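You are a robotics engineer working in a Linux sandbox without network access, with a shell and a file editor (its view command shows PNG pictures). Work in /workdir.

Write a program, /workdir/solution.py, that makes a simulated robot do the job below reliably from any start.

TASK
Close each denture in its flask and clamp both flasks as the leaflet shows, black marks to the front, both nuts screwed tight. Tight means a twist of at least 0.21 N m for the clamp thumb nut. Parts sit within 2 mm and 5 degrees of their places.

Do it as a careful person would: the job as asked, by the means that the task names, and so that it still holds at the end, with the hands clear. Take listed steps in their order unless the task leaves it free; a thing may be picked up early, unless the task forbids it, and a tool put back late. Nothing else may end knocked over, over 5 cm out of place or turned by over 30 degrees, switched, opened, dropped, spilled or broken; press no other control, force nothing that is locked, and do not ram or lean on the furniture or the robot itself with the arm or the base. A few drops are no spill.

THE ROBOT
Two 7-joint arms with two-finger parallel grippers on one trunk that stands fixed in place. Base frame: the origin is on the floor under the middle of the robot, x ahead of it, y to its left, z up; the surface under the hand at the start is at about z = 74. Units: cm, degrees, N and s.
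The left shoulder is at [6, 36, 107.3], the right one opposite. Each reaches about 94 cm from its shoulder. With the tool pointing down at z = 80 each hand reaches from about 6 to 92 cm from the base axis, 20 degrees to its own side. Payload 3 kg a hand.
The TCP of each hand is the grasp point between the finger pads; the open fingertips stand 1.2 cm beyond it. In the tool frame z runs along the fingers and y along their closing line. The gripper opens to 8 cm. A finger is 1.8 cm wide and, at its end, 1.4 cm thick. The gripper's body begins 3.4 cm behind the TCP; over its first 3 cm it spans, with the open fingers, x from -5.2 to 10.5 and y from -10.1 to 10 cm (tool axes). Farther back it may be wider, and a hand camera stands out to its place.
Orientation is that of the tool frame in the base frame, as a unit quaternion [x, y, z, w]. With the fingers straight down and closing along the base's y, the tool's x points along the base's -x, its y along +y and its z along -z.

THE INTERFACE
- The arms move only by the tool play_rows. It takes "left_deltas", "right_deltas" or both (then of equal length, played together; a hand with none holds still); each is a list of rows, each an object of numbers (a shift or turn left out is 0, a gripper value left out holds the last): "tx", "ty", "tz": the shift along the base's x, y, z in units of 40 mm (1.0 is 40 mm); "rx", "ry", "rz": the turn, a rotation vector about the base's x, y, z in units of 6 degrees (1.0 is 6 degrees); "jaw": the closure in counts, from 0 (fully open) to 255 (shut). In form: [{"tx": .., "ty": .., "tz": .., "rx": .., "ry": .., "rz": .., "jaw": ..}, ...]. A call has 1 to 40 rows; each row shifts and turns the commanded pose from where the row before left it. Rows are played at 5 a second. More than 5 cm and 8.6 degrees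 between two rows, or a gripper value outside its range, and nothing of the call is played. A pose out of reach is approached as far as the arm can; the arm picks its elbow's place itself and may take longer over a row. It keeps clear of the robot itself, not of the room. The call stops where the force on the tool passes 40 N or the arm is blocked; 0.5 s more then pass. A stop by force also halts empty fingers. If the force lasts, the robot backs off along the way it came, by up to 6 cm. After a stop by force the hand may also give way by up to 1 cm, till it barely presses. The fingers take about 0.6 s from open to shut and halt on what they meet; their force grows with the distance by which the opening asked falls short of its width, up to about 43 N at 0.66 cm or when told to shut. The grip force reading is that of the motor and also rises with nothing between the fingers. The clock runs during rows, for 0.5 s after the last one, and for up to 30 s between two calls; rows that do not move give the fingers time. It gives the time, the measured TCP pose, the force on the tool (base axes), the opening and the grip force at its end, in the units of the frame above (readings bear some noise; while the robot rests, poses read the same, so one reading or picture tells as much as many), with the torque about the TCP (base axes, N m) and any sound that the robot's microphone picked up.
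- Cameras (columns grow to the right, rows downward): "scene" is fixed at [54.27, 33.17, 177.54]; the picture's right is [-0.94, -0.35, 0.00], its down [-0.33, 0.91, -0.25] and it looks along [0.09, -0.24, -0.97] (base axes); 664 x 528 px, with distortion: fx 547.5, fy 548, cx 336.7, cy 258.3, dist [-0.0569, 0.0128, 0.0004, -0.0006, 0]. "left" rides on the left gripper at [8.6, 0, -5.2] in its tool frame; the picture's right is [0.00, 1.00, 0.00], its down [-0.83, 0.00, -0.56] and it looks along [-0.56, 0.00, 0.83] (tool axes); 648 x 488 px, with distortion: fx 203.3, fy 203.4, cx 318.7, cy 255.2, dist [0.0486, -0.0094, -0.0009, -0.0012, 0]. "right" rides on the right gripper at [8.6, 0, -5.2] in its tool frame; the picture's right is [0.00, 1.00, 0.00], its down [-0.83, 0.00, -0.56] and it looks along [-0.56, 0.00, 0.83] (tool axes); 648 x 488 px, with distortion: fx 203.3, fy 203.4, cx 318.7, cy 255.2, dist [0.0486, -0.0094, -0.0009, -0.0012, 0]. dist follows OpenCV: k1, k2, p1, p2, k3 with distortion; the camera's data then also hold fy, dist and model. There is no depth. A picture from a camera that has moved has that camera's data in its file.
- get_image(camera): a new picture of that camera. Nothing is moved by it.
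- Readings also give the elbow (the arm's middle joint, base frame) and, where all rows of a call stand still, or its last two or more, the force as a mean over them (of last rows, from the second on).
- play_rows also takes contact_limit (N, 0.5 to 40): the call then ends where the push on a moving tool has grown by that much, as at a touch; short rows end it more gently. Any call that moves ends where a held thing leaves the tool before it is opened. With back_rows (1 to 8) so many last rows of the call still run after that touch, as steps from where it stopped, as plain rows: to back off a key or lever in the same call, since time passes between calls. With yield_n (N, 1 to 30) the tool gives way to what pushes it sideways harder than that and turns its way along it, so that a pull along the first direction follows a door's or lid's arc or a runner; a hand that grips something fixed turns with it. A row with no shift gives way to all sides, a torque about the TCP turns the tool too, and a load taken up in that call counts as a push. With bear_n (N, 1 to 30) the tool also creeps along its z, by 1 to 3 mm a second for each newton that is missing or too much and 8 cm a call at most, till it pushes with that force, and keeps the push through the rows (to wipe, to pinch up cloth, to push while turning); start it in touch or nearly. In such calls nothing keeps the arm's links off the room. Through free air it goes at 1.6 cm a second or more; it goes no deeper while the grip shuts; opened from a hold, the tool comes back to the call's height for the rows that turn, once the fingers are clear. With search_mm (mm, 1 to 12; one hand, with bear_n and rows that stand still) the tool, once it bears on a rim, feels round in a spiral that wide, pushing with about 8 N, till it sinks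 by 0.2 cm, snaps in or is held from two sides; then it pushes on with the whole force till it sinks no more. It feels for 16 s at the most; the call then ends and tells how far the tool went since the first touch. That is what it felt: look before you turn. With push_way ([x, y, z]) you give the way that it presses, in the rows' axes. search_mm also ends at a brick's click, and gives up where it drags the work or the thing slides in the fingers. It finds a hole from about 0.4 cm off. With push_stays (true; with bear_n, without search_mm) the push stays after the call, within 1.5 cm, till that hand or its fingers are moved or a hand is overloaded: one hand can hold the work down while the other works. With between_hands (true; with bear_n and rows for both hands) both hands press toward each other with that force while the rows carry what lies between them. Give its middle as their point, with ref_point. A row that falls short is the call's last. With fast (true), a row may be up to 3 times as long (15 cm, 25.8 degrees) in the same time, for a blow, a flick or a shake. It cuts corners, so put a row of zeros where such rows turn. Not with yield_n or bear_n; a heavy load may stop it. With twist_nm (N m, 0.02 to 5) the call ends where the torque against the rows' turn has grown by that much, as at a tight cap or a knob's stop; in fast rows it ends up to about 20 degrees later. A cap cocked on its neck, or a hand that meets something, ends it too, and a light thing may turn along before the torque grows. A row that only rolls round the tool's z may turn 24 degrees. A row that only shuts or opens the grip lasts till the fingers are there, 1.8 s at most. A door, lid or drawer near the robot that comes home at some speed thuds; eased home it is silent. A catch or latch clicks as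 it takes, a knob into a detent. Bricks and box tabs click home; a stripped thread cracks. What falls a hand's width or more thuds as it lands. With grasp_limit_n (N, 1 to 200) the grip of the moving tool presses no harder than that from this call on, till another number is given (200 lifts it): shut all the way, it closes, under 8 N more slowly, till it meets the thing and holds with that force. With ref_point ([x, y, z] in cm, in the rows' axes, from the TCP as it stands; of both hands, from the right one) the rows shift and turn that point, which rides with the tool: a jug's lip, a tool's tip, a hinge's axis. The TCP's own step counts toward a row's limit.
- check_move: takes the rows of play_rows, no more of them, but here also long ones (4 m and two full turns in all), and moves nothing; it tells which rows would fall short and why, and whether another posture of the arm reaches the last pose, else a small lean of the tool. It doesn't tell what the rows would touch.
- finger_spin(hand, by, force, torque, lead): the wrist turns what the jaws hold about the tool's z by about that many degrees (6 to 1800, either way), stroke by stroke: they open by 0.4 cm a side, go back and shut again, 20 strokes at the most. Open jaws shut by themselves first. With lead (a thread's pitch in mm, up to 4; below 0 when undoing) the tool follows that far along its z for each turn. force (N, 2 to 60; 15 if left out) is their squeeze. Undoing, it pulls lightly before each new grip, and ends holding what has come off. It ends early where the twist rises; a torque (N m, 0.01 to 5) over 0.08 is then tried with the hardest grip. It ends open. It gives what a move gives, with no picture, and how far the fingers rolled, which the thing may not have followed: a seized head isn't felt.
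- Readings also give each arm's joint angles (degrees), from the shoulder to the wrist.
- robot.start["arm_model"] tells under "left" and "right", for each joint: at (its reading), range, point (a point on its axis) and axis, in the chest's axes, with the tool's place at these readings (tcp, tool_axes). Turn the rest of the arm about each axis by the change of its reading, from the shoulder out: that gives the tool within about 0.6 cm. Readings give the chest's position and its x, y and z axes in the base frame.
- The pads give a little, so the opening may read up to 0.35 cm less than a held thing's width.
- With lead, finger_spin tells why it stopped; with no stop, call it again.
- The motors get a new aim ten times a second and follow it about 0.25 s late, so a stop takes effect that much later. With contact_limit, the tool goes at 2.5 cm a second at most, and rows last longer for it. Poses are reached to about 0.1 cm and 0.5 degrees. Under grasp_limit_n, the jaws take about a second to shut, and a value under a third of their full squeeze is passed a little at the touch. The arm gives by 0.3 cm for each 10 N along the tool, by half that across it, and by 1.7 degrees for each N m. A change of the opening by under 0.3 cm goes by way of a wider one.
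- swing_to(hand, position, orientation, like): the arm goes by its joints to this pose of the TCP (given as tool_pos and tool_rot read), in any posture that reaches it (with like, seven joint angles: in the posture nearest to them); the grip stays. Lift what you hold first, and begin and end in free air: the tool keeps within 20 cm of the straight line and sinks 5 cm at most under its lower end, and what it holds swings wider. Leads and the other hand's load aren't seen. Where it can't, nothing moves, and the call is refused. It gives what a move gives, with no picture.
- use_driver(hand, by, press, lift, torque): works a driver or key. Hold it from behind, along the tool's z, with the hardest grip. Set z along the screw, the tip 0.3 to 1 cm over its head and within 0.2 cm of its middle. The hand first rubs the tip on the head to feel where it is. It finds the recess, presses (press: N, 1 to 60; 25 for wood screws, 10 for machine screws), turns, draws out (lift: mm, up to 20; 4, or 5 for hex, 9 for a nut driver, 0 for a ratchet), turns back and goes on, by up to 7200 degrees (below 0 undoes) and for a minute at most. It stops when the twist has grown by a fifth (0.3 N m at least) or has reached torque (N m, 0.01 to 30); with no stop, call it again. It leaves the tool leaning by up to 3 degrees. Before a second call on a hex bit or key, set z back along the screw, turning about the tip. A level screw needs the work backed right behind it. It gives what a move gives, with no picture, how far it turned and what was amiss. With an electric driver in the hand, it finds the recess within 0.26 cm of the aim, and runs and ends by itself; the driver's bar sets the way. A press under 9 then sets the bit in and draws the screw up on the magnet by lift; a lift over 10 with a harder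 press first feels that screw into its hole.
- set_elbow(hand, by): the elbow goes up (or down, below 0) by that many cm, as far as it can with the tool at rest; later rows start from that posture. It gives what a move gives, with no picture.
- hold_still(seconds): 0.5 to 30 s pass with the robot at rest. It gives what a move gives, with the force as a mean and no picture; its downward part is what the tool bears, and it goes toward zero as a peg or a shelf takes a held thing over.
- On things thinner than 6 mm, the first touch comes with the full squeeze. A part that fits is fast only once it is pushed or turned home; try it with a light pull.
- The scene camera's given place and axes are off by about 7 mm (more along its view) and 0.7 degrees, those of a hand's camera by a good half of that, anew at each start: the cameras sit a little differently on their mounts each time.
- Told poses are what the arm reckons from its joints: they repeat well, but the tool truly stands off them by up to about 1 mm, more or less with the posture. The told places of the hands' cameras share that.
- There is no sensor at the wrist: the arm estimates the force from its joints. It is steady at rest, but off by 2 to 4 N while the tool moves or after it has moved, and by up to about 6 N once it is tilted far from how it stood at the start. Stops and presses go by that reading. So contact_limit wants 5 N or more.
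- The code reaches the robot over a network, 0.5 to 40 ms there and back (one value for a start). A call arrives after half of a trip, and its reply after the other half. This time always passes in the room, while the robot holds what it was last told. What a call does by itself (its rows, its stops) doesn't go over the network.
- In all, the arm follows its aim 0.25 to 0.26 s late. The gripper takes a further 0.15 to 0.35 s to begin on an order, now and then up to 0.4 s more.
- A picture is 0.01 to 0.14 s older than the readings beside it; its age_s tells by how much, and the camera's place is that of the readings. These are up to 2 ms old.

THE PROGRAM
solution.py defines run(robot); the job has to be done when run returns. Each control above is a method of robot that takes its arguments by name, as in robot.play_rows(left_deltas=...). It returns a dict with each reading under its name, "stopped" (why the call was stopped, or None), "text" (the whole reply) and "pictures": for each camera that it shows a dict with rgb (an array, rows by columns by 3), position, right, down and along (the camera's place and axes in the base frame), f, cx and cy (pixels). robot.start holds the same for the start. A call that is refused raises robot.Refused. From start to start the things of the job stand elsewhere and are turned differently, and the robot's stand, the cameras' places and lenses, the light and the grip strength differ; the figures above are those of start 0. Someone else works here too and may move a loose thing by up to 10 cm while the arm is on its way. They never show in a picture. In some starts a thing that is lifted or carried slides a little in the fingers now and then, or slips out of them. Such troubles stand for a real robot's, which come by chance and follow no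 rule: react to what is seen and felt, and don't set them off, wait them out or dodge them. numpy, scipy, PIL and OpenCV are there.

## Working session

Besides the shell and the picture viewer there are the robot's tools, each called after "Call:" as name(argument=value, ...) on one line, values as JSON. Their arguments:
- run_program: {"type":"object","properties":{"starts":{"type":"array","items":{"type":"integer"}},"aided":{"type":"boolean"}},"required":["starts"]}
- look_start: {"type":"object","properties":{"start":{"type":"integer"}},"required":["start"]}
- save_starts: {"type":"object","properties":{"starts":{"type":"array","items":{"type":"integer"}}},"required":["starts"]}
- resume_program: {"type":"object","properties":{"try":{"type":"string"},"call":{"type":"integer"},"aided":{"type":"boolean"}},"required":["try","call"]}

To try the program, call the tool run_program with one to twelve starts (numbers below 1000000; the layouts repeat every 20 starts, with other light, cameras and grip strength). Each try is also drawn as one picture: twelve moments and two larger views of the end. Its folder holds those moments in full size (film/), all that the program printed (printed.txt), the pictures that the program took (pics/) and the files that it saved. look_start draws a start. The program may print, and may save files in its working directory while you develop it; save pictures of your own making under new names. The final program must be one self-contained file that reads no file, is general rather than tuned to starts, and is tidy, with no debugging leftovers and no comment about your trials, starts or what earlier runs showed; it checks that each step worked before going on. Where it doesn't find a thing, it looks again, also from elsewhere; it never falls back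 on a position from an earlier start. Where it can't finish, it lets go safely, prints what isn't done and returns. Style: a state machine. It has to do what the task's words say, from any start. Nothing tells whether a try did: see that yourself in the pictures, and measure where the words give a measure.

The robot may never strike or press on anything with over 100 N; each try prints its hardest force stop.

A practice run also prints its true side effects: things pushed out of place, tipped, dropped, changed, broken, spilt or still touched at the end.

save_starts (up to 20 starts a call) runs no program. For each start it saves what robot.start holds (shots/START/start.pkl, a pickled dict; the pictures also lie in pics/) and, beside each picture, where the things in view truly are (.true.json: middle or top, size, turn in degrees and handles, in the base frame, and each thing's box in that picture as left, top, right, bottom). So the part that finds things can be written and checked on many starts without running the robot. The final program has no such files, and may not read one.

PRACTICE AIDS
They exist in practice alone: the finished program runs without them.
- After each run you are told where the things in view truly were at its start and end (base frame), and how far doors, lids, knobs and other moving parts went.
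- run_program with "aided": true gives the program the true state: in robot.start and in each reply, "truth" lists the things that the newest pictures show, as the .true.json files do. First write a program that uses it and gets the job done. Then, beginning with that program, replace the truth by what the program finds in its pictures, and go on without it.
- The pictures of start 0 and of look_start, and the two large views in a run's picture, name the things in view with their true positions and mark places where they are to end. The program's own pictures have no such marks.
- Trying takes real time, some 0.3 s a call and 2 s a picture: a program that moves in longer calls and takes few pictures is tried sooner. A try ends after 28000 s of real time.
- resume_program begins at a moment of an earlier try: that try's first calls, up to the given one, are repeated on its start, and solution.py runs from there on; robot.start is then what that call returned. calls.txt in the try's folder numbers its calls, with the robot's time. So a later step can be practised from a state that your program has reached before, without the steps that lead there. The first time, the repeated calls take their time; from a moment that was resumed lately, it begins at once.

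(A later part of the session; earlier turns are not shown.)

```bash
cd /workdir && cat src/a_shapes.py src/d_plan.py
```

```text
"""Close two dentures in their flasks and clamp the flasks, as the leaflet shows.

Lengths are in cm, angles in degrees and poses are 4 x 4 matrices in the base frame.  A part's own
frame lies in the middle of its foot, with x along it, z up and its front (the black mark) toward -y.
"""
import contextlib
import itertools
from collections import Counter
from dataclasses import dataclass, field

import cv2
import numpy as np
from scipy.spatial.transform import Rotation

UP = np.array([0.0, 0.0, 1.0])
SIDE = {"left": 1, "right": -1}
TABLE_Z = 74.0
BOARD_Z = TABLE_Z + 0.8
POST_X, POST_R, POST_TOP = 6.2, 0.39, 16.5
PIN_X, PIN_R, PIN_HEIGHT = 3.8, 0.33, 0.6
THREAD_PITCH, THREAD_START = 0.125, 0.47
NUT_TORQUE = 0.3    # N m, safely over the 0.21 that counts as tight


# ---------------------------------------------------------------------------------------- geometry

def pose(position=(0, 0, 0), turn=(0, 0, 0)):
    """A pose from a position and a rotation vector or matrix."""
    result = np.eye(4)
    result[:3, :3] = turn if np.ndim(turn) == 2 else Rotation.from_rotvec(turn, degrees=True).as_matrix()
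    result[:3, 3] = position
    return result


def inverse(frame):
    return pose(-frame[:3, 3] @ frame[:3, :3], frame[:3, :3].T)


def carry(frame, points):
    """Points of a frame, given in its parent."""
    return np.asarray(points) @ frame[:3, :3].T + frame[:3, 3]


def within(frame, points):
    """Points of the parent, given in a frame."""
    return (np.asarray(points) - frame[:3, 3]) @ frame[:3, :3]


def shifted(frame, shift):
    return pose(frame[:3, 3] + shift, frame[:3, :3])


def raised(frame, z):
    return shifted(frame, (z - frame[2, 3]) * UP)


def offset(origin, frame):
    """Shift and rotation vector that lead from one pose to another, in the first one's axes."""
    turn = Rotation.from_matrix(origin[:3, :3].T @ frame[:3, :3]).as_rotvec(degrees=True)
    return np.r_[within(origin, frame[:3, 3]), turn]


def step_between(start, goal):
    """The same as two rows, in the base's axes."""
    return offset(start, goal).reshape(2, 3) @ start[:3, :3].T


def close_to(one, other, distance, angle):
    return np.all(np.linalg.norm(step_between(one, other), axis=1) < (distance, angle))


def unit(vectors):
    return vectors / np.maximum(np.linalg.norm(vectors, axis=-1, keepdims=True), 1e-9)


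def across(vectors, axes):
    """The directions of vectors, once their parts along some axes are taken out."""
    return unit(vectors - np.sum(vectors * axes, axis=-1, keepdims=True) * axes)


def heading(vector):
    return np.degrees(np.arctan2(vector[1], vector[0]))


def direction(angle):
    return np.array([np.cos(np.radians(angle)), np.sin(np.radians(angle)), 0.0])


def wrapped(angle, middle=0.0):
    return (angle - middle + 180) % 360 + middle - 180


def tilt(frame):
    return np.degrees(np.arccos(np.clip(frame[2, 2], -1, 1)))


def level(x, y, z, yaw):
    return pose((x, y, z), (0, 0, yaw))


def aligned(frame, other):
    """A pose, given a half turn about its z if that brings its x nearer to another's."""
    return frame @ level(0, 0, 0, 180 * (frame[:3, 0] @ other[:3, 0] < 0))


def corners(low, high):
    return np.array(list(itertools.product(*zip(low, high))), float)


# ------------------------------------------------------------------------------------------ shapes

def chain(vertices, z, step=0.45):
    """Edge points along a line of vertices, as rows of position and tangent."""
    rows = []
    for a, b in zip(np.array(vertices[:-1], float), np.array(vertices[1:], float)):
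        count = max(1, round(np.linalg.norm(b - a) / step))
        rows += [[*(a + (b - a) * (i + 0.5) / count), z, *unit(b - a), 0] for i in range(count)]
    return np.array(rows)


def rounded(half_x, half_y, radius, z, x=0.0, step=0.45):
    """Edge points of a rectangle with round corners, anticlockwise."""
    count = max(5, round(radius * 5))
    centres = np.array([(1, 1), (-1, 1), (-1, -1), (1, -1), (1, 1)]) * [half_x - radius, half_y - radius] + [x, 0]
    rows = []
    for quarter, (here, onward) in enumerate(zip(centres, centres[1:])):
        for angle in 90 * (quarter + (np.arange(count) + 0.5) / count):
            rows.append([*(here + radius * direction(angle)[:2]), z, *direction(angle + 90)])
        if np.any(here != onward):
            out = radius * direction(90 * quarter + 90)[:2]
            rows += list(chain([here + out, onward + out], z, step))
    return np.array(rows)


def circle(radius, z, x=0.0):
    return rounded(radius, radius, radius, z, x)


def inset(loop, depth, z):
    """A loop moved inward and set at another height."""
    points = (loop[:, :3] - depth * np.cross(loop[:, 3:], UP)) * [1, 1, 0] + z * UP
    return np.hstack([points, loop[:, 3:]])


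def transferred(frame, loop):
    return np.c_[carry(frame, loop[:, :3]), loop[:, 3:] @ frame[:3, :3].T]


def facing(loop, eye):
    """How squarely the wall under each point of a loop faces the eye (below 0: away)."""
    return np.sum(np.cross(loop[:, 3:], UP) * unit(eye - loop[:, :3]), axis=1)


def flanks(loop, eye, low, high):
    """The two upright lines along which a round wall turns out of sight."""
    face = facing(loop, eye)
    rows = []
    for i in np.flatnonzero(face * np.roll(face, 1) < 0):
        x, y = loop[i, :2] + (loop[i - 1, :2] - loop[i, :2]) * face[i] / (face[i] - face[i - 1])
        rows += [[x, y, z, 0, 0, 1] for z in np.arange(low + 0.4, high - 0.3, 0.4)]
    return np.reshape(rows, (-1, 6))


@dataclass(eq=False, repr=False)
class Shape:
    """An upright prism with lines on its top, and how it is handled."""
    outline: np.ndarray
    height: float
    lines: dict = field(default_factory=dict)
    symmetry: int = 180       # turn after which it looks alike; 0 if round
    mark_z: float = 0.0       # height of the black mark, if it has one
    tip_z: float = 0.5        # height of the fingertips over its foot in a grasp
    squeeze: float = 200.0    # N
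    bevel: float = 0.07
    grip_x: float = 0.4       # the grasp's shift toward the camera: lets a post pass midway between it and the hand
    sinks: float = PIN_HEIGHT   # how much higher it stands if it has missed its seat
    widest_z: float = None    # height at which its outline shows, if not at the top
    channels = np.eye(3)

    def __post_init__(self):
        self.upright = self
        self.half = np.abs(self.outline[:, :2]).max(axis=0)
        self.rim = inset(self.outline, 0, self.height - self.bevel)
        self.boxes = [(np.r_[-self.half, 0], np.r_[self.half, self.height])]
        loops = [inset(self.outline, 0, z) for z in (0.1, self.height)]
        loops += [inset(self.outline, depth, self.height)[::3] for depth in np.arange(1.2, self.half[1], 1.2)]
        self.balls = np.vstack(loops)[:, :4] * [1, 1, 1, 0]
        if self.mark_z:
            pins = [(x, 0, self.height + PIN_HEIGHT - PIN_R, PIN_R) for x in (-PIN_X, PIN_X)]
            self.balls = np.vstack([self.balls, pins])

    def edges(self, eye):
        """The edges that show from a point of its own frame, by name."""
        near, far = (self.rim, self.outline) if eye[2] > 0 else (self.outline, self.rim)
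        face = facing(far, eye)
        wall = face * self.height / np.linalg.norm(eye)
        distinct = wall > 0.01
        end_shows = not -1 < eye[2] < self.height + 1
        found = {"rim": near[distinct | (wall < 0.002) & end_shows], "foot": far[distinct]}
        if not self.symmetry:
            found["rim"] = near[wall < 0.002 if end_shows else distinct]
            found["flanks"] = flanks(self.outline, eye, 0, self.height)
        if end_shows:
            found.update({name: line if eye[2] > 0 else inset(line, 0, 0) for name, line in self.lines.items()})
        return found


class BaseShape(Shape):
    """The clamp's plate with its two posts."""

    def __post_init__(self):
        super().__post_init__()
        self.posts = [circle(POST_R, self.height, x) for x in (-POST_X, POST_X)]
        self.boxes += [(np.array([x - POST_R, -POST_R, 0]), np.array([x + POST_R, POST_R, POST_TOP]))
                       for x in (-POST_X, POST_X)]
        heights = np.arange(POST_TOP - 0.3, self.height, -0.5)
        self.balls = np.vstack([self.balls, [(x, 0, z, POST_R) for x in (-POST_X, POST_X) for z in heights]])

    def edges(self, eye):
        posts = np.vstack([flanks(post, eye, self.height, POST_TOP) for post in self.posts])
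        tips = inset(np.vstack(self.posts), 0, POST_TOP - 0.15)
        return {**super().edges(eye), "posts": posts[::2], "tips": tips}


class DentureShape(Shape):
    """A denture, known by the borders of its red gum."""
    channels = np.array([[2.0], [-2.0], [0.0]])

    def edges(self, eye):
        face = facing(self.outline, eye)
        toothed = self.outline[:, 1] < 0.8
        gum = [inset(self.outline, 0.33, 0.98)[toothed & (face > 0.2)],
               inset(self.outline, 0.83, 1.05)[toothed & (face < -0.3) & (self.outline[:, 1] > -1.3)]]
        return {"rim": self.outline[face > 0], "gum": np.vstack(gum), **self.lines}


class ToppledShape(Shape):
    """A shape that lies on its side or upside down."""

    def __init__(self, upright, righting, handle, *args, **options):
        super().__init__(*args, squeeze=upright.squeeze, **options)
        self.upright = upright
        self.righting = righting    # the upright shape's frame in this one
        self.handle = handle        # where a second hand can grasp it from its proper top, if anywhere

    def edges(self, eye):
        if self.upright is DENTURE:
            return {"rim": self.rim}    # its teeth stand back from the outline
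        if tilt(self.righting) > 135:
            return super().edges(eye)
        return {name: transferred(self.righting, line)
                for name, line in self.upright.edges(within(self.righting, eye)).items()}


def upside_down(shape, **lines):
    holes = np.vstack([circle(PIN_R, shape.height, x) for x in (-PIN_X, PIN_X)])[::3]
    return ToppledShape(shape, pose(shape.height * UP, (0, 180, 0)), (2.4, 0, shape.height - shape.tip_z - 1.2),
                        shape.outline, shape.height, {"holes": holes, **lines}, tip_z=0.6)


def on_its_side(shape, handle, **options):
    radius, length = shape.half[0], shape.height
    return ToppledShape(shape, pose((-length / 2, 0, radius), (0, 90, 0)), handle,
                        rounded(length / 2, radius, 0.1, 0, step=0.15), 2 * radius, widest_z=radius, **options)


def mirrored(half):
    return [(-x, y) for x, y in half[:0:-1]] + half


FLASK = rounded(4.5, 2.9, 1.33, 0)
CAVITY = mirrored([(0, -2.1), (1.73, -1.08), (2.755, 1.674), (1.6, 2.11), (0, 2.11)])
ARCH = mirrored([(0, -1.97), (0.56, -1.89), (1.13, -1.61), (1.64, -0.99), (2.06, 0.02), (2.6, 1.62)])
PALATE = ARCH + [(1.5, 2.0), (-1.5, 2.0), ARCH[0]]
ARROW = [(0, -4.56), (0.87, -3.29), (-0.87, -3.29), (0, -4.56)]

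BOARD = Shape(rounded(34.5, 15, 1.2, 0, step=1.5), 0.8)
PEG = Shape(circle(0.4, 0), 1.2, symmetry=0)
PEG_PLACES = ((-15, 11, BOARD.height), (-21, 11, BOARD.height))
BASE = BaseShape(rounded(7.95, 4.75, 1.2, 0), 1.6, {"arrow": chain(ARROW, 1.6)})
BOTTOM = Shape(FLASK, 2.0, {"inner": rounded(3.27, 2.53, 0.89, 2.0), "cavity": chain(CAVITY, 2.0)}, mark_z=1.2)
RING = Shape(FLASK, 2.2, {"inner": rounded(3.12, 2.46, 0.74, 2.15)}, mark_z=1.0, tip_z=0.6)
COVER = Shape(FLASK, 1.0, mark_z=0.45, tip_z=0.15)
DENTURE = DentureShape(chain(ARCH, 0.02, 0.25), 1.6, {"back": chain([(1.3, 2.0), (-1.3, 2.0)], 0.32, 0.25)},
                       symmetry=360, squeeze=20, grip_x=0.1, sinks=0.4, widest_z=0.3)
BAR = Shape(rounded(7.6, 2.4, 1.26, 0), 1.0,
            {"holes": np.vstack([circle(r, 0.97, side * x) for x, r in ((POST_X, 0.43), (PIN_X, 0.38))
                                 for side in (-1, 1)])}, tip_z=0.15)
SPRING = Shape(circle(0.84, 0.1), 2.2, {"bore": circle(0.52, 2.1)}, symmetry=0, tip_z=0.7, squeeze=20, bevel=0.13)
NUT = Shape(circle(1.58, 0.1), 1.6, {"insert": circle(0.65, 1.6)}, symmetry=0, tip_z=0.2, squeeze=20, bevel=0.15,
            sinks=THREAD_START)
ON_POSTS = (BAR, SPRING, NUT)
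CROSSWISE = [[0, 1, 0], [1, 0, 0], [0, 0, -1]]    # upside down, with length and width swapped
TOPPLED = [upside_down(BOTTOM), upside_down(RING, **RING.lines), upside_down(COVER),
           on_its_side(SPRING, (1.3, 0, 0.84), tip_z=0.15, grip_x=1.15), on_its_side(NUT, None, tip_z=0.8, grip_x=0),
           ToppledShape(NUT, pose(NUT.height * UP, CROSSWISE), (0, 0, 0.2), NUT.outline, NUT.height,
                        {"hole": circle(0.43, NUT.height)}, symmetry=0, tip_z=0.2),
           ToppledShape(DENTURE, pose((-1, 0, DENTURE.height), CROSSWISE), (-1, 0, 0), chain([(y - 1, x) for x, y in PALATE[::-1]], 0, 0.25),
                        DENTURE.height, symmetry=360, tip_z=0.3, grip_x=0)]


@dataclass(eq=False)
class Thing:
    name: str
    shape: Shape
    colour: str = ""
    pose: np.ndarray = None
    placed: bool = False
    front: float = 0.0        # evidence that the mark is on its -y side

    @property
    def kind(self):
        return self.shape.upright

    @property
    def toppled(self):
        return self.shape is not self.kind

    @property
    def middle(self):
        return carry(self.pose, UP * self.shape.height / 2)


# ---------------------------------------------------------------------------------------- planning

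DOWN = pose(turn=(0, 180, 0))
UPPER_ARM, FOREARM, WRIST_REACH = 32.7, 39.3, 71.75
WRIST_BACK, WRIST_ASIDE = 20.0, 8.8
HAND_BOXES = [((-2.4, -10.3, -6.0), (2.4, 10.3, -3.4)), ((-3.0, -10.3, -16.0), (3.0, 10.3, -6.0)),  # body
              ((-5.3, -1.8, -8.5), (-3.0, 1.8, -4.3)),                                              # plug
              ((6.8, -1.3, -7.1), (10.6, 1.3, -3.4)), ((3.0, -0.4, -10.0), (8.6, 0.4, -7.4))]       # camera, stalk
CLUTTER_Z = 77.6    # the tray and the shirts beyond the board's ends
CARRY_Z = 81.0      # a held part passes over the others
CLEAR_Z = 96.0      # the fingertips pass over the posts
STALK_ROLL = 7.0    # takes the camera's stalk past a post


def attitude(yaw=0.0, pitch=0.0, roll=0.0):
    """A tool pose at the origin; pitch lowers the camera, roll lifts a finger."""
    return pose(turn=Rotation.from_euler("ZXY", [yaw, roll, -pitch], degrees=True).as_matrix()) @ DOWN


def tip_drop(pitch):
    """How far the lowest edge of a fingertip lies under the TCP."""
    return 1.2 * np.cos(np.radians(pitch)) + 0.9 * abs(np.sin(np.radians(pitch)))


# Tool poses about a fingertip edge that pulls along +x, each with its opening and its lean over the part:
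# the shut fingers' broad side (camera behind or ahead), their narrow side, or the far finger of the open hand.
HOOKS = [(attitude(0, -lean) @ pose((0.9, 0, -1.2)), 0.0, lean) for lean in (0, 15, 25, 32, 38, 44, 50)]
HOOKS += [(attitude(180, lean) @ pose((-0.9, 0, -1.2)), 0.0, lean) for lean in (0, 15)]
HOOKS += [(pose(tip_drop(pitch) * UP) @ attitude(90 * side, pitch) @ pose((0, 1.4 * side, 0)), 0.0, 0)
          for pitch in (0, 17, -30, -45) for side in (1, -1)]
< truncated lines 354-560 >
...sed(tool, max(z, tool[2, 3]))) for tool in (arm.tool, goal)]
            if not obstacles or not any(arm.hits(tool, arm.opening, obstacles, 1.0)
                                        or arm.held and obstacles.near_part(arm.held.shape, tool @ arm.hold, 1.0)
                                        for tool in arm.route(*ends, step=1.5, turn=5)):
                break
        return ends

    def entry(self, part, seat, tool):
        """For a tool pose at a seat, the poses on the way in: in front of the clamp, then over the seat."""
        height = within(self.scene.base.pose, seat[:3, 3])[2]
        over = shifted(tool, UP * (POST_TOP + 0.7 - height if part.shape in ON_POSTS else 1.9))
        return shifted(over, -(2 * part.shape.half[1] + 1.5) * self.scene.base.pose[:3, 1]), over

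    def placing(self, arm, part, hold, obstacles, spare=0.0):
        """The best way to bring a part, held in some way, to a seat: (cost, seat, pose at which it is let go)."""
        shape = part.shape
        if shape is NUT and tilt(DOWN @ hold) > 5:
            return None
        rolls = (0, 4, STALK_ROLL) if shape.mark_z or shape is DENTURE else (0,)
        turns = (0,) if shape.symmetry else range(0, 360, 30)
        leans = [pose((0, 0, shape.half[1] * np.sin(np.radians(roll))), (roll, 0, turn)) for roll in rolls for turn in turns]
        seats, goals = map(np.array, zip(*[(seat, seat @ lean) for seat in self.scene.seats(part) for lean in leans]))
        tools = goals @ inverse(hold)
        costs = np.resize(rolls, len(tools)) + arm.strain(tools) + arm.stretch(tools) / 20
        stack = {thing for thing in obstacles.things if thing.shape is shape and not shape.symmetry
                 or thing.shape.mark_z and np.linalg.norm((thing.pose - self.scene.home)[:2, 3]) < 1}
        for i in sorted(np.flatnonzero(arm.reaches(tools, spare)), key=costs.__getitem__):
            front, over = self.entry(part, seats[i], tools[i])
            if not any(arm.hits(tool, 2 * shape.half[1] + 1.2, obstacles, 0.05 + spare / 2) - stack
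                       for tool in (tools[i], *np.linspace(over, front, 6))):
                return costs[i], seats[i], goals[i]
        return None

    def grasp(self, part, where, obstacles, movable=(), direct=None, spare=0.0):
        """The best grasp on a part at a pose; direct asks for (True) or prefers (False) one that can also place it."""
        oddities, grips, openings = self.grips[part.shape]
        tools, options = where @ grips, []
        for arm in self.arms:
            costs = oddities + arm.strain(tools) + 20 * (direct is False) * (oddities > 2)
            usable = arm.reaches(tools, spare) & ((oddities <= 2) | (not direct))
            options += [(Plan(costs[i], part, arm, tools[i], openings[i]), oddities[i]) for i in np.flatnonzero(usable)]
        best, later = None, None if direct is None else self.obstacles_at_turn(part)
        for plan, oddity in sorted(options, key=lambda option: option[0].cost):
            if best and plan.cost >= best.cost:
                break
            if plan.among(self.refused) or not self.clears_ground(plan.tool, plan.opening):
                continue
            plan.blockers = plan.arm.hits(plan.tool, plan.opening, obstacles, 0.3 + spare)
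            if not plan.blockers <= set(movable):
                continue
            plan.cost += 100 * len(plan.blockers) + plan.arm.crowding(plan.tool, obstacles)
            if direct is not None and oddity <= 2 and not part.toppled:
                placing = self.placing(plan.arm, part, inverse(plan.tool) @ where, later, 0.2)
                plan.cost += placing[0] if placing else 20
                plan.direct = bool(placing)
            if (plan.direct or not direct) and (best is None or plan.cost < best.cost):
                best = plan
        return best

    def pull(self, part, catches, obstacles, movable):
        """The best way to hook a fingertip behind a part and draw it to where it can be grasped."""
        options, touching = [], obstacles.near_part(part.shape, part.pose, 0.3)
        for (catch, gap, way), length in itertools.product(catches, (3, 5, 8)):
            trail = self.trail(part, catch, direction(way), length)
            swept, *passed = (obstacles.near_part(part.shape, where, 0.1) for where in trail[::-2])
            swept |= set().union(*passed) - touching
            if not swept <= set(movable):
                continue
            hook = part.pose @ level(*catch, way - heading(part.pose[:3, 0]))
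            if tilt(hook) > 10:
                hook = level(*hook[:3, 3], way)
            draw = (length + 0.3) * direction(way) + (carry(trail[-1], catch)[2] - hook[2, 3]) * UP
            for arm, (turned, opening, lean) in itertools.product(self.arms, HOOKS):
                back = gap + max(part.shape.height - catch[2], 0.5) * np.tan(np.radians(lean))
                tool = hook @ pose((-back, 0, 0)) @ turned
                if arm.reaches(tool) and arm.reaches(shifted(tool, draw)):
                    cost = 40 + length + tilt(DOWN @ tool) / 5 + arm.strain(tool)
                    options.append(Plan(cost, part, arm, tool, opening, shifted(tool, draw), swept, trail))
        best, outcomes = None, {}
        for plan in sorted(options, key=lambda option: option.cost + 100 * len(option.blockers)):
            if best and plan.cost + 100 * len(plan.blockers) >= best.cost:
                break
            tools = np.linspace(plan.tool, plan.end, 4)
            if plan.among(self.refused) or not all(self.clears_ground(tool, plan.opening) for tool in tools):
                continue
            plan.blockers = plan.blockers.union(*(plan.arm.hits(tool, plan.opening, obstacles, 0.3) for tool in tools))
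            if not plan.blockers <= set(movable):
                continue
            if id(plan.trail) not in outcomes:
                outcomes[id(plan.trail)] = self.grasp(part, plan.trail[-1], obstacles, movable, spare=0.5)
            outcome = outcomes[id(plan.trail)]
            if outcome:
                plan.cost += outcome.cost + 100 * len(plan.blockers - outcome.blockers)
                plan.cost += max(plan.arm.crowding(tool, obstacles) for tool in tools)
                if best is None or plan.cost < best.cost:
                    best = plan
        return best

    @staticmethod
    def catches(part):
        """Points at which to pull a long part nearer (a pin, the far wall), each with the finger's gap and a heading."""
        shape = part.shape
        for x, way in itertools.product((-PIN_X, PIN_X), range(105, 256, 15)) if shape.mark_z else ():
            yield np.array([x, 0, shape.height + 0.12]), PIN_R + 0.3, way
        for end, side in itertools.product((-1, 1), (-1, 1)) if shape.half[0] > 3 else ():
            if side * part.pose[0, 1] > 0.3:
                yield np.array([end * (shape.half[0] - 2), side * shape.half[1], 0.3]), 0.4, heading(-side * part.pose[:3, 1])

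    @staticmethod
    def shoves(part):
        """The same for moving any part straight in any direction, by its foot or by its top."""
        shape = part.shape
        for way, z in itertools.product(range(0, 360, 30), (0.15, min(shape.height - 0.5, 1))):
            yield z * UP, np.max(-shape.outline[:, :3] @ (direction(way) @ part.pose[:3, :3])) + 0.4, way

    def trail(self, part, catch, way, length):
        """The poses through which a part swings when a point near its end is drawn along a way."""
        point, yaw, poses = carry(part.pose, catch), heading(part.pose[:3, 0]), []
        for _ in range(length):
            pivot = point - 1.65 * catch[0] * direction(yaw)
            point = point + way
            yaw = heading(catch[0] * (point - pivot)) if catch[0] else yaw
            poses.append(self.scene.rests(part.shape, level(*point, yaw) @ pose(-catch))[-1][0])
        return poses

    def free_spots(self, arm, waiting, margin):
        """Poses on the board at which the held part can be set down: near ones with room round them first."""
        shape, board, now = arm.held.shape, self.scene.board.pose, self.obstacles(arm.held)
        limit = BOARD.half - (max(shape.half[0] - 1, 2.2), 2.2)
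        spots = carry(board, grid(-limit, limit + 0.1, BOARD.height, 1.6).reshape(-1, 3))
        room = np.linalg.norm(spots[:, None, :2] - now.points[:, :2], axis=2).min(axis=1) - shape.half[1]
        spots, room = spots[room > margin], room[room > margin]
        costs = np.linalg.norm(spots - arm.tool[:3, 3], axis=1) / 5 - np.minimum(room, 5)
        costs += sum(2 * np.maximum(16 - np.linalg.norm(other.middle - spots, axis=1), 0) for other in waiting)
        costs += sum(4 * np.maximum(6 - np.linalg.norm(spot - spots, axis=1), 0) for spot in self.bad_spots)
        places = np.tile([level(0, 0, 0, yaw) for yaw in range(0, 360, 30)], (len(spots), 1, 1))
        places[:, :3, 3] = np.repeat(spots, 12, axis=0)
        tools = places @ inverse(arm.hold)
        costs = np.repeat(costs, 12) + arm.strain(tools) + np.abs(arm.twist(tools) - arm.twist(arm.tool)) / 60
        for i in sorted(np.flatnonzero(arm.reaches(tools, 0.5)), key=costs.__getitem__):
            if not (self.in_lane(shape, places[i], self.lane, 4) or now.near_part(shape, places[i], margin)
                    or arm.hits(tools[i], 2 * shape.half[1] + 1.2, now, 0.5)) and self.clears_ground(shifted(tools[i], UP), 8.0):
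                yield places[i]

    def parking(self, arm, waiting):
        """Where to set the held part down: away from waiting parts and, if possible, ready to go to its seat."""
        part, later, fallbacks, tried = arm.held, self.obstacles_at_turn(arm.held), [], set()
        for where in itertools.chain(self.free_spots(arm, waiting, 1.2), self.free_spots(arm, waiting, 0.6)):
            key = (where if part.shape.symmetry else where[:, 3]).tobytes()
            if key not in tried:
                tried.add(key)
                if self.grasp(part, where, later, direct=True, spare=0.5):
                    return where
                if len(fallbacks) < 30:
                    plan = self.grasp(part, where, later, self.scene.loose(), spare=0.3)
                    fallbacks.append((plan.cost if plan else np.inf, where))
        return min(fallbacks, key=lambda fallback: fallback[0], default=(0, None))[1]

    @staticmethod
    def in_lane(shape, where, lane, run_up):
        """Whether a part lies where the base slides between some poses, or within a run-up of that."""
        if not lane:
            return False
        along, aside, _ = within(lane[0], carry(where, shape.outline[:, :3])).T
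        stops = [within(lane[0], stop[:3, 3])[0] for stop in lane]
        beyond = np.maximum(min(stops) - along, along - max(stops)) - BASE.half[0]
        return np.any((beyond < run_up) & (np.abs(aside) < BASE.half[1] + 0.2 * run_up))

    def slides(self, lengths):
        """Plans to push the base along itself by one of some lengths, the best first."""
        base, plans = self.scene.base, []
        clamp, around = Obstacles(self.scene.clamp()), Obstacles(self.scene.loose() + self.scene.pegs())
        for length, arm, pusher in itertools.product(lengths, self.arms, PUSHERS):
            ahead = base.pose @ level(0, 0, 0, 180 * (length < 0))
            tool, touch, end = (ahead @ pose((x - BASE.half[0], 0, 1)) @ pusher for x in (-0.5, 0, abs(length) + 0.9))
            if arm.reaches(tool) and arm.reaches(end) and not arm.hits(shifted(touch, UP), PUSH_OPENING, clamp, 0.2):
                lane = [base.pose, base.pose @ pose((length, 0, 0))]
                blockers = {thing for thing in around.things if self.in_lane(thing.shape, thing.pose, lane, 1.5)}
                blockers |= arm.hits(tool, PUSH_OPENING, around, 0.3)
                cost = 15 * len(clamp.things) + abs(length) + arm.strain(end) + 8 * len(blockers)
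                plans.append(Plan(cost, base, arm, tool, PUSH_OPENING, end, blockers, lane))
        return sorted((plan for plan in plans if not plan.among(self.refused)), key=lambda plan: plan.cost)

    def stranded(self, parts):
        """Those of some parts that can't be grasped where they lie once the clamp is being filled."""
        return [part for part in parts if not self.grasp(part, part.pose, self.obstacles_at_turn(part), self.scene.loose())]

    def taking(self, part, obstacles, movable, direct=None):
        return (self.grasp(part, part.pose, obstacles, movable, direct)
                or self.pull(part, self.catches(part), obstacles, movable)
                or self.pull(part, self.shoves(part), obstacles, movable))

    def first_move(self, part, movable, direct=None):
        """The plan to begin with to get at a part: its own, or that for a part in its way."""
        movable, obstacles = movable - {part}, self.obstacles(part)
        for burden in sorted(self.scene.burdens(part) & movable, key=self.scene.parts.index):
            if first := self.first_move(burden, movable):
                return first
        while (plan := self.taking(part, obstacles, movable, direct)) and plan.blockers:
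            blocker = min(plan.blockers, key=self.scene.parts.index)
            if first := self.first_move(blocker, movable):
                return first
            movable = movable - {blocker}
        return plan

    def first_slide(self, slides):
        """The plan to begin with to slide the base in one of some ways: the push, or that for a part in its lane."""
        scene, loose = self.scene, self.scene.loose()
        for slide in slides:
            moves = [self.first_move(part, set(loose)) for part in loose if part in slide.blockers]
            if slide.blockers <= set(loose) and all(moves):
                self.lane = [scene.base.pose, scene.home, slide.trail[-1]]
                return moves[0] if moves else slide
        return None

    def first_fetch(self, part):
        """The plan to begin with to get at a stranded part, with the base slid aside if that is easier."""
        scene, loose = self.scene, set(self.scene.loose()) - {part}
        along, others = scene.base.pose[:3, 0], [*loose, *scene.pegs()]
        unhindered, here = (self.taking(part, Obstacles(others + clamp), loose) for clamp in ([], scene.clamp()))
        least, worthwhile = here.cost if here else np.inf, []
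        for slide in self.slides(np.arange(-21, 22, 3) - scene.aside @ along) if unhindered else ():
            if part in slide.blockers or slide.cost + unhindered.cost >= least:
                continue
            shift = (slide.trail[-1] - scene.base.pose)[:3, 3]
            plan = self.taking(part, Obstacles(others + self.clamp_at(shift - 0.8 * along) + self.clamp_at(shift + 0.8 * along)), loose)
            if plan and slide.cost + plan.cost < least:
                least, worthwhile = slide.cost + plan.cost, [slide] + worthwhile
        return self.first_slide(worthwhile) or self.first_move(part, loose)
```

```bash
cd /workdir && sed -n 28,245p src/d_plan.py
```

```text
# the shut fingers' broad side (camera behind or ahead), their narrow side, or the far finger of the open hand.
HOOKS = [(attitude(0, -lean) @ pose((0.9, 0, -1.2)), 0.0, lean) for lean in (0, 15, 25, 32, 38, 44, 50)]
HOOKS += [(attitude(180, lean) @ pose((-0.9, 0, -1.2)), 0.0, lean) for lean in (0, 15)]
HOOKS += [(pose(tip_drop(pitch) * UP) @ attitude(90 * side, pitch) @ pose((0, 1.4 * side, 0)), 0.0, 0)
          for pitch in (0, 17, -30, -45) for side in (1, -1)]
HOOKS += [(attitude(90 * side, 0, lean * side) @ pose((0, -4 * side, -1.2)), 8.0, lean)
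          for lean in (0, 4, 8, 12) for side in (1, -1)]
# The same for one finger that pushes the base's end, with the hand leaning back from the post.
PUSH_OPENING = 4.0
PUSHERS = [attitude(0, 11) @ pose((0.9, side * (PUSH_OPENING / 2 + 0.7), -1.2)) for side in (1, -1)]


def hand_boxes(opening):
    inner = opening / 2
    finger = np.array([((-0.9, inner, -1.0), (0.9, inner + 1.4, 1.2)), ((-1.1, inner + 0.2, -3.4), (1.1, inner + 2.7, -1.0))])
    return np.concatenate([finger, finger * [1, -1, 1], HAND_BOXES])


def box_distances(points, boxes):
    """Distance of each point from the nearest of some boxes."""
    outside = np.abs(points[:, None] - boxes.mean(axis=1)) - np.abs(boxes[:, 1] - boxes[:, 0]) / 2
    return np.sqrt(np.sum(np.maximum(outside, 0) ** 2, axis=2).min(axis=1))


class Obstacles:
    """Things as they stand now, as a cloud of balls. Hands come from above, so what overhangs counts down to the ground."""

    def __init__(self, things):
        self.things, clouds = list(things), []
        for thing in self.things:
            balls = np.c_[carry(thing.pose, thing.shape.balls[:, :3]), thing.shape.balls[:, 3]]
            drops = np.arange(3, thing.middle[2] - BOARD_Z, 3) if thing.shape in ON_POSTS else ()
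            clouds.append(np.vstack([balls, *(balls[::2] - (0, 0, drop, 0) for drop in drops)]))
        self.points, self.radii = np.vstack(clouds)[:, :3], np.vstack(clouds)[:, 3]
        self.owners = np.repeat(np.arange(len(clouds)), [len(cloud) for cloud in clouds])

    def nearer(self, distances, margin):
        return {self.things[i] for i in np.unique(self.owners[distances - self.radii < margin])}

    def near_part(self, shape, where, margin):
        return self.nearer(box_distances(within(where, self.points), np.array(shape.boxes)), margin)


class ArmModel:
    """Reach and bulk of one arm."""

    def __init__(self, hand, start):
        self.side = SIDE[hand]
        self.shoulder = np.add(start["chest position"], start["arm_model"][hand]["point"][0])

    def wrist(self, tools, rounds=0):
        """The wrist joint's place and the way from it to the tool's axis: for a straight arm, refined for a bent one."""
        axis, tip = tools[..., :3, 2], tools[..., :3, 3]
        aside = across(tip - self.shoulder, axis)
        for _ in range(rounds):
            aside = unit(aside + across(self.forearm(tip - WRIST_BACK * axis - WRIST_ASIDE * aside), axis))
        return tip - WRIST_BACK * axis - WRIST_ASIDE * aside, aside

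    def forearm(self, wrist, bow=12):
        """The forearm's way where it meets the wrist (or, without its bow, from the elbow, which stays up and a bit out)."""
        length = np.clip(np.linalg.norm(wrist - self.shoulder, axis=-1, keepdims=True), 20, WRIST_REACH)
        way = unit(wrist - self.shoulder)
        up = across(UP + 0.23 * self.side * np.cross(UP, way), way)
        dip = np.arccos((length ** 2 + FOREARM ** 2 - UPPER_ARM ** 2) / (2 * length * FOREARM)) + np.radians(bow)
        return np.cos(dip) * way - np.sin(dip) * up

    def bend(self, tools):
        """The sine of the tool's angle under the forearm; below 0 the wrist would have to flip over."""
        return np.sum(tools[..., :3, 2] * across(-UP, self.forearm(self.wrist(tools)[0])), axis=-1)

    def twist(self, tools):
        """The last joint's angle from the middle of its range."""
        x, y, _ = np.einsum("...i,...ij->j...", self.wrist(tools)[1], tools[..., :3, :3])
        return wrapped(heading((-x, -y)) + 45 * self.side)

    def stretch(self, tools):
        return np.linalg.norm(self.wrist(tools)[0] - self.shoulder, axis=-1)

    def reaches(self, tools, spare=0.0):
        return ((self.stretch(tools) < WRIST_REACH - spare) & (np.abs(self.twist(tools)) < 156 - 10 * spare)
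                & (self.bend(tools) > spare / 5 - 0.05))

    def strain(self, tools):
        """A cost for coming near the ends of reach, twist and bend."""
        stretch, twist = self.stretch(tools), np.abs(self.twist(tools))
        excesses = (stretch - 69, 6 * (stretch - 71.2), (twist - 135) / 5, twist / 200, 20 * (0.25 - self.bend(tools)))
        return np.maximum(excesses, 0).sum(axis=0)

    def reachable(self, tool):
        """A pose, drawn toward the shoulder if the arm is too short for it."""
        return shifted(tool, max(self.stretch(tool) - WRIST_REACH, 0) * 1.2 * unit((self.shoulder - tool[:3, 3]) * [1, 1, 0]))

    def route(self, start, goal, step=3.5, turn=7.0):
        """Poses from one to another, turning the way round that the last joint allows."""
        ends = []
        for tool in (start, goal):
            lean = unit(np.cross(-UP, tool[:3, 2])) * (180 - tilt(tool))
            yaw = heading(-(pose(turn=-lean) @ tool)[:3, 0])
            middle = heading(tool[:3, 3] - self.shoulder) - 45 * self.side + self.twist(tool)
            ends.append(np.r_[tool[:3, 3], lean, wrapped(yaw, middle)])
        change = ends[1] - ends[0]
        count = int(max(np.linalg.norm(change[:3]) / step, np.linalg.norm(change[3:]) / turn)) + 1
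        return [pose(state[:3], state[3:6]) @ attitude(state[6]) for state in np.linspace(*ends, count + 1)]

    def limb_distances(self, tool, points):
        """Distance of each point from wrist and forearm, taken as rods."""
        wrist, aside = self.wrist(tool, 3)
        back, inner = -self.forearm(wrist, 0), self.side * np.cross(tool[:3, 2], aside)
        rods = [(carry(tool, (0, 0, -14.5)), carry(tool, (0, 0, -23)), 4.5), (carry(tool, (0, 0, -20)), wrist, 5.0),
                (wrist, wrist + 8 * inner, 6.0), (wrist + 8.5 * inner, wrist + 20 * back + 4 * inner, 5.0),
                (wrist + 18 * back, wrist + FOREARM * back, 6.0)]
        distances = np.inf
        for a, b, radius in rods:
            share = np.clip((points - a) @ (b - a) / np.sum((b - a) ** 2), 0, 1)
            distances = np.minimum(distances, np.linalg.norm(points - a - share[:, None] * (b - a), axis=1) - radius)
        return distances

    def hits(self, tool, opening, obstacles, margin):
        """The things that hand or arm would come too near."""
        distances = box_distances(within(tool, obstacles.points), hand_boxes(opening))
        return obstacles.nearer(np.minimum(distances, self.limb_distances(tool, obstacles.points)), margin)

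    def crowding(self, tool, obstacles):
        """A cost for leaving the arm little room, since it picks its elbow's place itself."""
        return 10 * max(2.5 - np.min(self.limb_distances(tool, obstacles.points) - obstacles.radii), 0)


@dataclass
class Plan:
    """A way to move a thing: a grasp, or a stroke of a fingertip that ends at a second tool pose."""
    cost: float
    part: Thing
    arm: ArmModel
    tool: np.ndarray
    opening: float
    end: np.ndarray = None
    blockers: set = frozenset()
    trail: list = ()          # the poses through which a stroke takes the thing
    direct: bool = False      # the same grasp can take the part to its seat

    def among(self, refusals):
        return any(plan.arm is self.arm and np.all(np.abs(plan.tool - self.tool) < (0.12, 0.12, 0.12, distance))
                   for plan, distance in refusals)


def grips_on(shape):
    """Tool poses in a part's frame, each with its cost and opening."""
    width = 2 * shape.half[1]
    if shape.symmetry:
        turns, rolls = (0, 180), (0, 4, -4) + ((9, -9) if shape.height > 1.5 else ())
        shifts = [shape.grip_x] + [side * x for x in (1.6, 2.8, 4.4) if x < shape.half[0] - 1.5 for side in (1, -1)]
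        asides = (0, (7.2 - width) / 2, (width - 7.2) / 2)
    else:
        turns, rolls, shifts, asides = range(0, 360, 10), (0,), (0, -0.45, -0.9), (0,)
    for turn, pitch, roll in itertools.product(turns, (0, 12, -12, -22, -30, -38, -45), rolls):
        rise = shape.half[1] * np.tan(np.radians(abs(roll)))
        height = min(shape.tip_z, max(shape.height - 0.9 - 2 * rise, 0.1)) + tip_drop(pitch) + rise * (1 + 2.2 / shape.half[1])
        for shift, aside in itertools.product(shifts, asides):
            if not shape.symmetry and shift < -0.5 and pitch > -35:
                continue
            sunk = 0 if shape.symmetry else min(-shift / 2, shape.tip_z - 0.15)
            grip = level(0, 0, height - sunk, turn) @ pose((-shift, aside, 0)) @ attitude(0, pitch, roll)
            cost = abs(pitch) / 5 + 2 * abs(roll) / shape.height + 6 * abs(shift - shifts[0]) / shape.half[0] + 6 * bool(aside)
            yield cost, grip, 8.0 if aside else min(width + 1.6, 8.0)
            if not aside:
                yield cost + 2, grip, width + 0.7
            if sunk:
                yield cost + 3, shifted(grip, (sunk + 0.1) * UP), width + 1.2
            if not aside and not roll and not pitch and shape is shape.upright:
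                for bite in (0.55, 0.12):
                    yield cost + 6 / bite, shifted(grip, (shape.height - bite + 1.2 - height) * UP), width + 1.2


class Planner:
    """Finds grasps, pulls, parking places, placing poses and ways that the arms can take without collision."""

    def __init__(self, scene, arms):
        self.scene, self.arms = scene, arms
        self.grips = {shape: [np.array(column) for column in zip(*grips_on(shape))]
                      for shape in {part.shape for part in scene.parts}.union(TOPPLED)}
        self.refused = []    # plans not to be made again, each with the distance within which others count as the same
        self.bad_spots = []  # parking places that the held part couldn't be brought to
        self.lane = []      # poses between which the base is to slide

    def obstacles(self, part):
        return Obstacles(self.scene.known(part) + self.scene.pegs())

    def clamp_at(self, shift):
        return [Thing(thing.name, thing.shape, pose=shifted(thing.pose, shift)) for thing in self.scene.clamp()]

    def obstacles_at_turn(self, part):
        """All things but a part, once the base is in its place and the parts before that one are on it."""
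        scene = self.scene
        earlier = scene.parts[:scene.parts.index(part)]
        clamp = self.clamp_at(-scene.aside)
        clamp += [Thing(thing.name, thing.kind, pose=seat)
                  for thing in earlier if not thing.placed for seat in scene.seats(thing)]
        return Obstacles(clamp + [thing for thing in scene.loose() if thing not in (*earlier, part)] + scene.pegs())

    def clears_ground(self, tool, opening):
        boxes = hand_boxes(opening)
        own = (boxes[:, :1] + corners((0, 0, 0), (1, 1, 1)) * np.diff(boxes, axis=1)).reshape(-1, 3)
        points = carry(tool, own)
        beyond = np.abs(within(self.scene.board.pose, points)[:, 0]) > BOARD.half[0] + 3
        ground = np.where(beyond, CLUTTER_Z, self.scene.ground(points, 0.3))
        return np.all(points[:, 2] > ground + np.where(own[:, 2] > -2, 0.03, 0.4))

    def way(self, arm, goal):
        """Poses over the hand and over a goal, at the lowest level at which hand and load can cross."""
        obstacles = None if self.scene.board.pose is None else self.obstacles(arm.held)
        for z in np.arange(CARRY_Z if obstacles else CLEAR_Z, CLEAR_Z + 5, 1.5):
            ends = [arm.reachable(raised(tool, max(z, tool[2, 3]))) for tool in (arm.tool, goal)]
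            if not obstacles or not any(arm.hits(tool, arm.opening, obstacles, 1.0)
                                        or arm.held and obstacles.near_part(arm.held.shape, tool @ arm.hold, 1.0)
                                        for tool in arm.route(*ends, step=1.5, turn=5)):
                break
        return ends
```

```bash
cd /workdir && cat src/e_arm.py; cat src/z_debug.py
```

```text
# -------------------------------------------------------------------------------------------- arms

TOUCH_N, STROKE_N = 6, 32


class Setback(Exception):
    """A step didn't turn out as planned."""


def row(shift=(0, 0, 0), turn=(0, 0, 0)):
    return dict(zip(("tx", "ty", "tz", "rx", "ry", "rz"), [*np.divide(shift, 4).tolist(), *np.divide(turn, 6).tolist()]))


PAUSE = [row()] * 3


class Arm(ArmModel):
    """One arm with its gripper and camera, driven in terms of tool poses."""

    def __init__(self, robot, hand):
        super().__init__(hand, robot.start)
        self.robot, self.hand, self.reading = robot, hand, robot.start
        self.camera = Camera()
        self.rest = pose((66, 46 * self.side, 101)) @ DOWN
        self.held = None    # the thing in the fingers
        self.hold = None    # its pose in the tool frame
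        self.meant = None   # that pose as the grasp should have left it

    @property
    def tool(self):
        turn = Rotation.from_quat(self.reading[f"{self.hand}_tool_rot"])
        return pose(self.reading[f"{self.hand}_tool_pos"], turn.as_matrix())

    @property
    def opening(self):
        return self.reading[f"{self.hand}_width"]

    @property
    def wound_up(self):
        """Whether the shoulder's joints have drifted far round, which cuts the arm's reach."""
        return np.any(np.abs(self.reading[f"{self.hand}_joint angles"])[[0, 2]] > (70, 40))

    def unwind(self):
        """Get back to a posture like the first, as far as the robot finds a way."""
        with contextlib.suppress(self.robot.Refused):
            self.reading = self.robot.set_elbow(hand=self.hand, by=20)
        with contextlib.suppress(self.robot.Refused):
            if self.wound_up:
                self.reading = self.robot.swing_to(hand=self.hand, position=self.reading[f"{self.hand}_tool_pos"],
                                                   orientation=self.reading[f"{self.hand}_tool_rot"],
                                                   like=self.robot.start[f"{self.hand}_joint angles"])

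    def rows(self, goals):
        return [row(*step_between(a, b)) for leg in itertools.pairwise([self.tool, *goals])
                for a, b in itertools.pairwise(self.route(*leg))]

    def call(self, rows, **options):
        self.reading = self.robot.play_rows(**{f"{self.hand}_deltas": rows}, **options)
        return self.reading["stopped"]

    def play(self, rows, **options):
        """Play rows and see that the load stays in the fingers; gives whether they ended at a touch."""
        for first in range(0, len(rows), 40):
            stopped = self.call(rows[first:first + 40], **options)
            if self.held and not self.holds():
                raise Setback(f"the {self.held.name} isn't in the fingers as it should be")
            if stopped and "as was asked" not in stopped:
                raise Setback(f"the {self.hand} arm {stopped}")
            if "leant on" in self.reading["text"]:
                raise Setback(f"the {self.hand} arm touched something")
            if stopped:
                return True
        return False

    def can_move(self, *goals):
        """Whether the robot itself reckons that it gets to the last of some poses by way of the others."""
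        rows = [row(*step_between(a, b)) for leg in itertools.pairwise([self.tool, *goals])
                for a, b in itertools.pairwise(self.route(*leg, step=20, turn=30))]
        text = self.robot.check_move(**{f"{self.hand}_deltas": rows})["text"]
        return not text.partition(" (")[0].endswith(f" {len(rows)}")

    def move(self, *goals):
        self.play(self.rows(goals))
        if not close_to(self.tool, goals[-1], 1, 5):
            raise Setback(f"the {self.hand} arm didn't get there")

    def trim(self, goal):
        """Go to a pose and steer out what is left of the error."""
        self.move(goal)
        for _ in range(6):
            error = step_between(self.tool, goal)
            wide = np.abs(error) > [(0.04, 0.04, 0.2), (0.4, 0.4, 0.25)]
            if not wide.any():
                break
            self.play([row(*(0.6 * error * wide))])
        if not close_to(self.tool, goal, 0.3, 2):
            raise Setback(f"the {self.hand} arm doesn't reach")

    def feel(self, shift, step=0.15, limit=TOUCH_N):
        """Shift the tool gently; gives whether it touched something on the way."""
        count = int(np.linalg.norm(shift) / step) + 1
        return self.play([row(shift / count)] * count, contact_limit=limit)

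    def lower(self, z, step=0.15, limit=TOUCH_N):
        return self.feel((z - self.tool[2, 3]) * UP, step, limit)

    def search(self):
        """Bear down lightly and feel round till the held part sinks."""
        self.call(PAUSE, bear_n=8, search_mm=5, push_way=[0, 0, -1])

    def rise(self, height):
        count = int(height / 1.5) + 1
        self.play([row(UP * height / count)] * count)

    def open(self, opening):
        self.held = None
        if abs(opening - self.opening) > 0.3:
            self.play([{"jaw": float(255 * (1 - min(opening, 8) / 8))}])

    def grip(self, thing):
        """Shut the fingers on a thing at its known pose."""
        self.held, self.hold = thing, inverse(self.tool) @ thing.pose
        self.meant = squared(self.hold, thing.shape)
        self.play([{"jaw": 255}], grasp_limit_n=thing.shape.squeeze)

    def holds(self):
        """Whether the fingers' opening fits the thing that should be in them."""
        return bool(self.held) and abs(self.opening - 2 * self.held.shape.half[1]) < 0.5

    def release(self):
        self.open(self.opening + 1.2)

    def look(self):
        self.play(PAUSE)
        picture = self.robot.get_image(camera=self.hand)["pictures"][self.hand]
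        return View(picture, self.camera, self.tool, self.opening)

    def spin(self, angle):
        """Screw on the nut between the fingers; gives whether it got tight."""
        self.held = None
        self.reading = self.robot.finger_spin(hand=self.hand, by=angle, force=15, torque=NUT_TORQUE, lead=10 * THREAD_PITCH * np.sign(angle).item())
        return "rose to the torque" in self.reading["text"]


# ---- development only
import pickle as _pk, time as _tm, traceback as _tb
np.set_printoptions(precision=2, suppress=True, linewidth=200)
_LOG = []; _REC = []; _TRUTH = []; _SNAP = []; _J = []; _SEEN = {}
def _log(*a): _LOG.append(f"{len(_REC):4d} " + " ".join(str(x) for x in a))
def _tname(p): return {'yellow spring': 'yellow clamp spring', 'black nut': 'clamp thumb nut', 'clamp base': 'flask clamp base'}.get(p.name, p.name)
def _err(p):
    ts = [t for t in _TRUTH if t['name'] == _tname(p)]
    if not ts or p.pose is None: return ''
    t = min(ts, key=lambda t: np.linalg.norm(t['centre'] - p.middle))
    a = wrapped(heading(p.pose[:3, 0]) - t['yaw']) * bool(p.shape.symmetry)
    h = POST_TOP if p.shape is BASE else p.shape.height + (.6 if p.shape.mark_z else 0)
    return f"ERR {carry(p.pose, [0, 0, h / 2]) - t['centre']} yaw {a:.1f} tilt {tilt(p.pose):.1f}/{t.get('tilt')} true {t['centre']}"
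class _Proxy:
    def __init__(s, r): s.r = r; s.start = r.start; s.Refused = r.Refused
    def __getattr__(s, n):
        def f(**k):
            try: o = getattr(s.r, n)(**k)
            except s.Refused as e: _REC.append((n, k, str(e))); _log('REFUSED', e); raise
            d = dict(o); d['pictures'] = {c: {a: b for a, b in p.items() if a != 'rgb'} for c, p in o.get('pictures', {}).items()}
            _REC.append((n, k, d))
            if n == 'get_image' and o.get('truth') is not None: 
                busy = [_tname(j.plan.part) for j in _J if j.plan and j.plan.part.pose is not None and (j.plan.arm.held or j.plan.part.placed)] + ['flask clamp base']
                for t in o['truth']:
                    old = _SEEN.setdefault(t['name'], [])
                    if all(np.linalg.norm(np.subtract(t['centre'], c)) > .7 for c in old):
                        if len(old) >= (2 if 'clamp' in t['name'] else 1) and t['name'] not in busy and 'shirt' not in t['name'] and _SNAP[-1][1] not in ('park', 'pull'): _log('MOVED', t['name'], old[-2:], '->', t['centre'])
                        old.append(t['centre'])
                _TRUTH[:] = o['truth']
            if n == 'check_move' and 'short' in o['text']: _log('  check', len(next(iter(k.values()))), o['text'][:260])
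            extra = [l for l in o['text'].split('\n') if not l.startswith(('time_s', 'left', 'right', 'chest')) and not l.startswith('stop' if n == 'play_rows' else 'stops')]
            if n in ('set_elbow', 'swing_to'): _log('UNWIND', n, o[k['hand'] + '_joint angles'], extra)
            if extra and n in ('play_rows', 'finger_spin'): _log('  ', n, str(extra)[:260])
            return o
        return f
def _wrap(cls, name, after=None, before=None):
    g = getattr(cls, name)
    def f(s, *a, **k):
        if before: before(s, *a)
        o = g(s, *a, **k)
        if after: after(s, o, *a)
        return o
    f.__name__ = name; setattr(cls, name, f)
def _desc(pl):
    if pl is None: return 'NONE'
    p = pl.part; g = inverse(p.pose) @ pl.tool
    e = Rotation.from_matrix((pl.tool @ inverse(DOWN))[:3, :3]).as_euler('ZXY', degrees=True).round()
    return f"{p.name} {p.middle.round(1)} c{pl.cost:.0f} {pl.arm.hand} {'' if pl.end is None else 'PULL' + str((pl.end - pl.tool)[:2, 3].round(1))} yrp{e} {g[:3, 3].round(1)} o{pl.opening:.1f} {[b.name for b in pl.blockers]} {'direct' * pl.direct} f{p.front:.1f}"
def _state(j):
    sc = j.scene; ix = lambda p: None if p is None else -1 if p is sc.base else sc.parts.index(p)
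    return dict(things=[(t.pose, t.placed, t.front) for t in (sc.board, sc.base, *sc.parts)], toppled={i: TOPPLED.index(p.shape) for i, p in enumerate(sc.parts) if p.toppled}, arms=[(a.camera.pose, a.camera.grey, ix(a.held), a.hold, a.reading and {k: v for k, v in a.reading.items() if k not in ('pictures',)}) for a in j.arms],
                plan=j.plan and (ix(j.plan.part), j.arms.index(j.plan.arm), j.plan.tool, j.plan.opening, j.plan.end, j.plan.direct), seat=j.seat, aside=sc.aside)
for _n, _f in list(vars(Job).items()):
    if callable(_f) and _f.__code__.co_argcount == 1 and _f.__doc__ and _n not in ('run', 'stroke', 'hover'):
        _wrap(Job, _n, before=lambda s, n=_n: (_log(n, f'cpu{_tm.process_time():.0f}') if n in ('survey', 'recover', 'finish', 'slide_base', 'park', 'pull', 'find_front', 'hand_over', 'tip_over') else 0, _SNAP.append((len(_REC), n, _state(s)))))
_wrap(Job, 'choose', lambda s, o: _log('CHOOSE', _desc(s.plan), '->', o.__name__))
_wrap(Job, 'survey', lambda s, o: [_log('MISSING' if p.pose is None else 'TOPPLED' if p.toppled else '   ', p.name, _err(p), f'{p.front:.1f}') for p in (s.scene.base, *s.scene.todo())])
_wrap(Job, 'approach', lambda s, o: _log('  seen', _err(s.plan.part)))
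_wrap(Job, 'measure_hold', lambda s, o, arm, v: _log('  hold', arm.hold[:3, 3], f'pitch {tilt(DOWN @ arm.hold):.1f} w{arm.opening} s{support(arm.held, [v], s.scene.known(arm.held))["all"]:.2f}', _err(arm.held)))
_wrap(Scene, 'measure_base', lambda s, o, *a: _log(f'  base s{support(s.base, a[0], s.known(s.base))["all"]:.2f}', _err(s.base)))
_wrap(Arm, 'lower', lambda s, o, z, *a: _log(f'  lower touch={o} above={s.tool[2, 3] - z:.2f} F={s.reading[s.hand + "_contact_force"]}'))
_wrap(Arm, 'search', lambda s, o: _log('  SEARCH', s.reading['stopped']))
_wrap(Arm, 'look', lambda s, o: (_SNAP.append((len(_REC), 'look ' + s.hand, _state(_J[0]))), setattr(s, '_view', o)))
_wrap(Scene, 'seated', lambda s, o, p: p.placed and _log('  CHECK', o, p.name, min((offset(x, p.pose) for x in s.seats(p)), key=np.linalg.norm), _err(p)))
_wrap(Scene, 'measure_nut', lambda s, o, n, v: _log('     nut', _err(n)))
_init = Setback.__init__
Setback.__init__ = lambda s, m: (_log('SETBACK', m), _init(s, m))[1]
_RESUME = None; _MAIN = Job.run
def run(robot):
    if _RESUME: robot.start.update(_pk.loads(bytes.fromhex(_START)))
    job = Job(_Proxy(robot)); _J[:] = [job]
    if _RESUME:
        name, st = _pk.loads(bytes.fromhex(_RESUME)); sc = job.scene; th = lambda i: None if i is None else sc.base if i < 0 else sc.parts[i]
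        for t, v in zip((sc.board, sc.base, *sc.parts), st['things']): t.pose, t.placed, t.front = v
        for a, (cp, g, h, hold, r) in zip(job.arms, st['arms']): a.camera.pose, a.camera.grey, a.held, a.hold, a.meant, a.reading = cp, g, th(h), hold, hold, r
        if st['plan']: i, a, t, o, e, d = st['plan']; job.plan = Plan(0, th(i), job.arms[a], t, o, e, direct=d)
        for i in st.get('toppled', ()): sc.parts[i].shape = TOPPLED[st['toppled'][i]]
        job.seat = st['seat']; sc.aside = st.get('aside', sc.aside)
        job.survey = lambda: (delattr(job, 'survey'), getattr(job, name))[1]
    try:
        if 'scenario' in globals(): scenario(job)
        if not globals().get('_ONLY'): _MAIN(job)
    except Exception as e: print('CRASH', e); _log(_tb.format_exc())
    _log(f'end cpu{_tm.process_time():.0f}')
    open('log.txt', 'w').write('\n'.join(_LOG) + '\n'); _pk.dump((_REC, _SNAP), open('rec.pkl', 'wb'))
```

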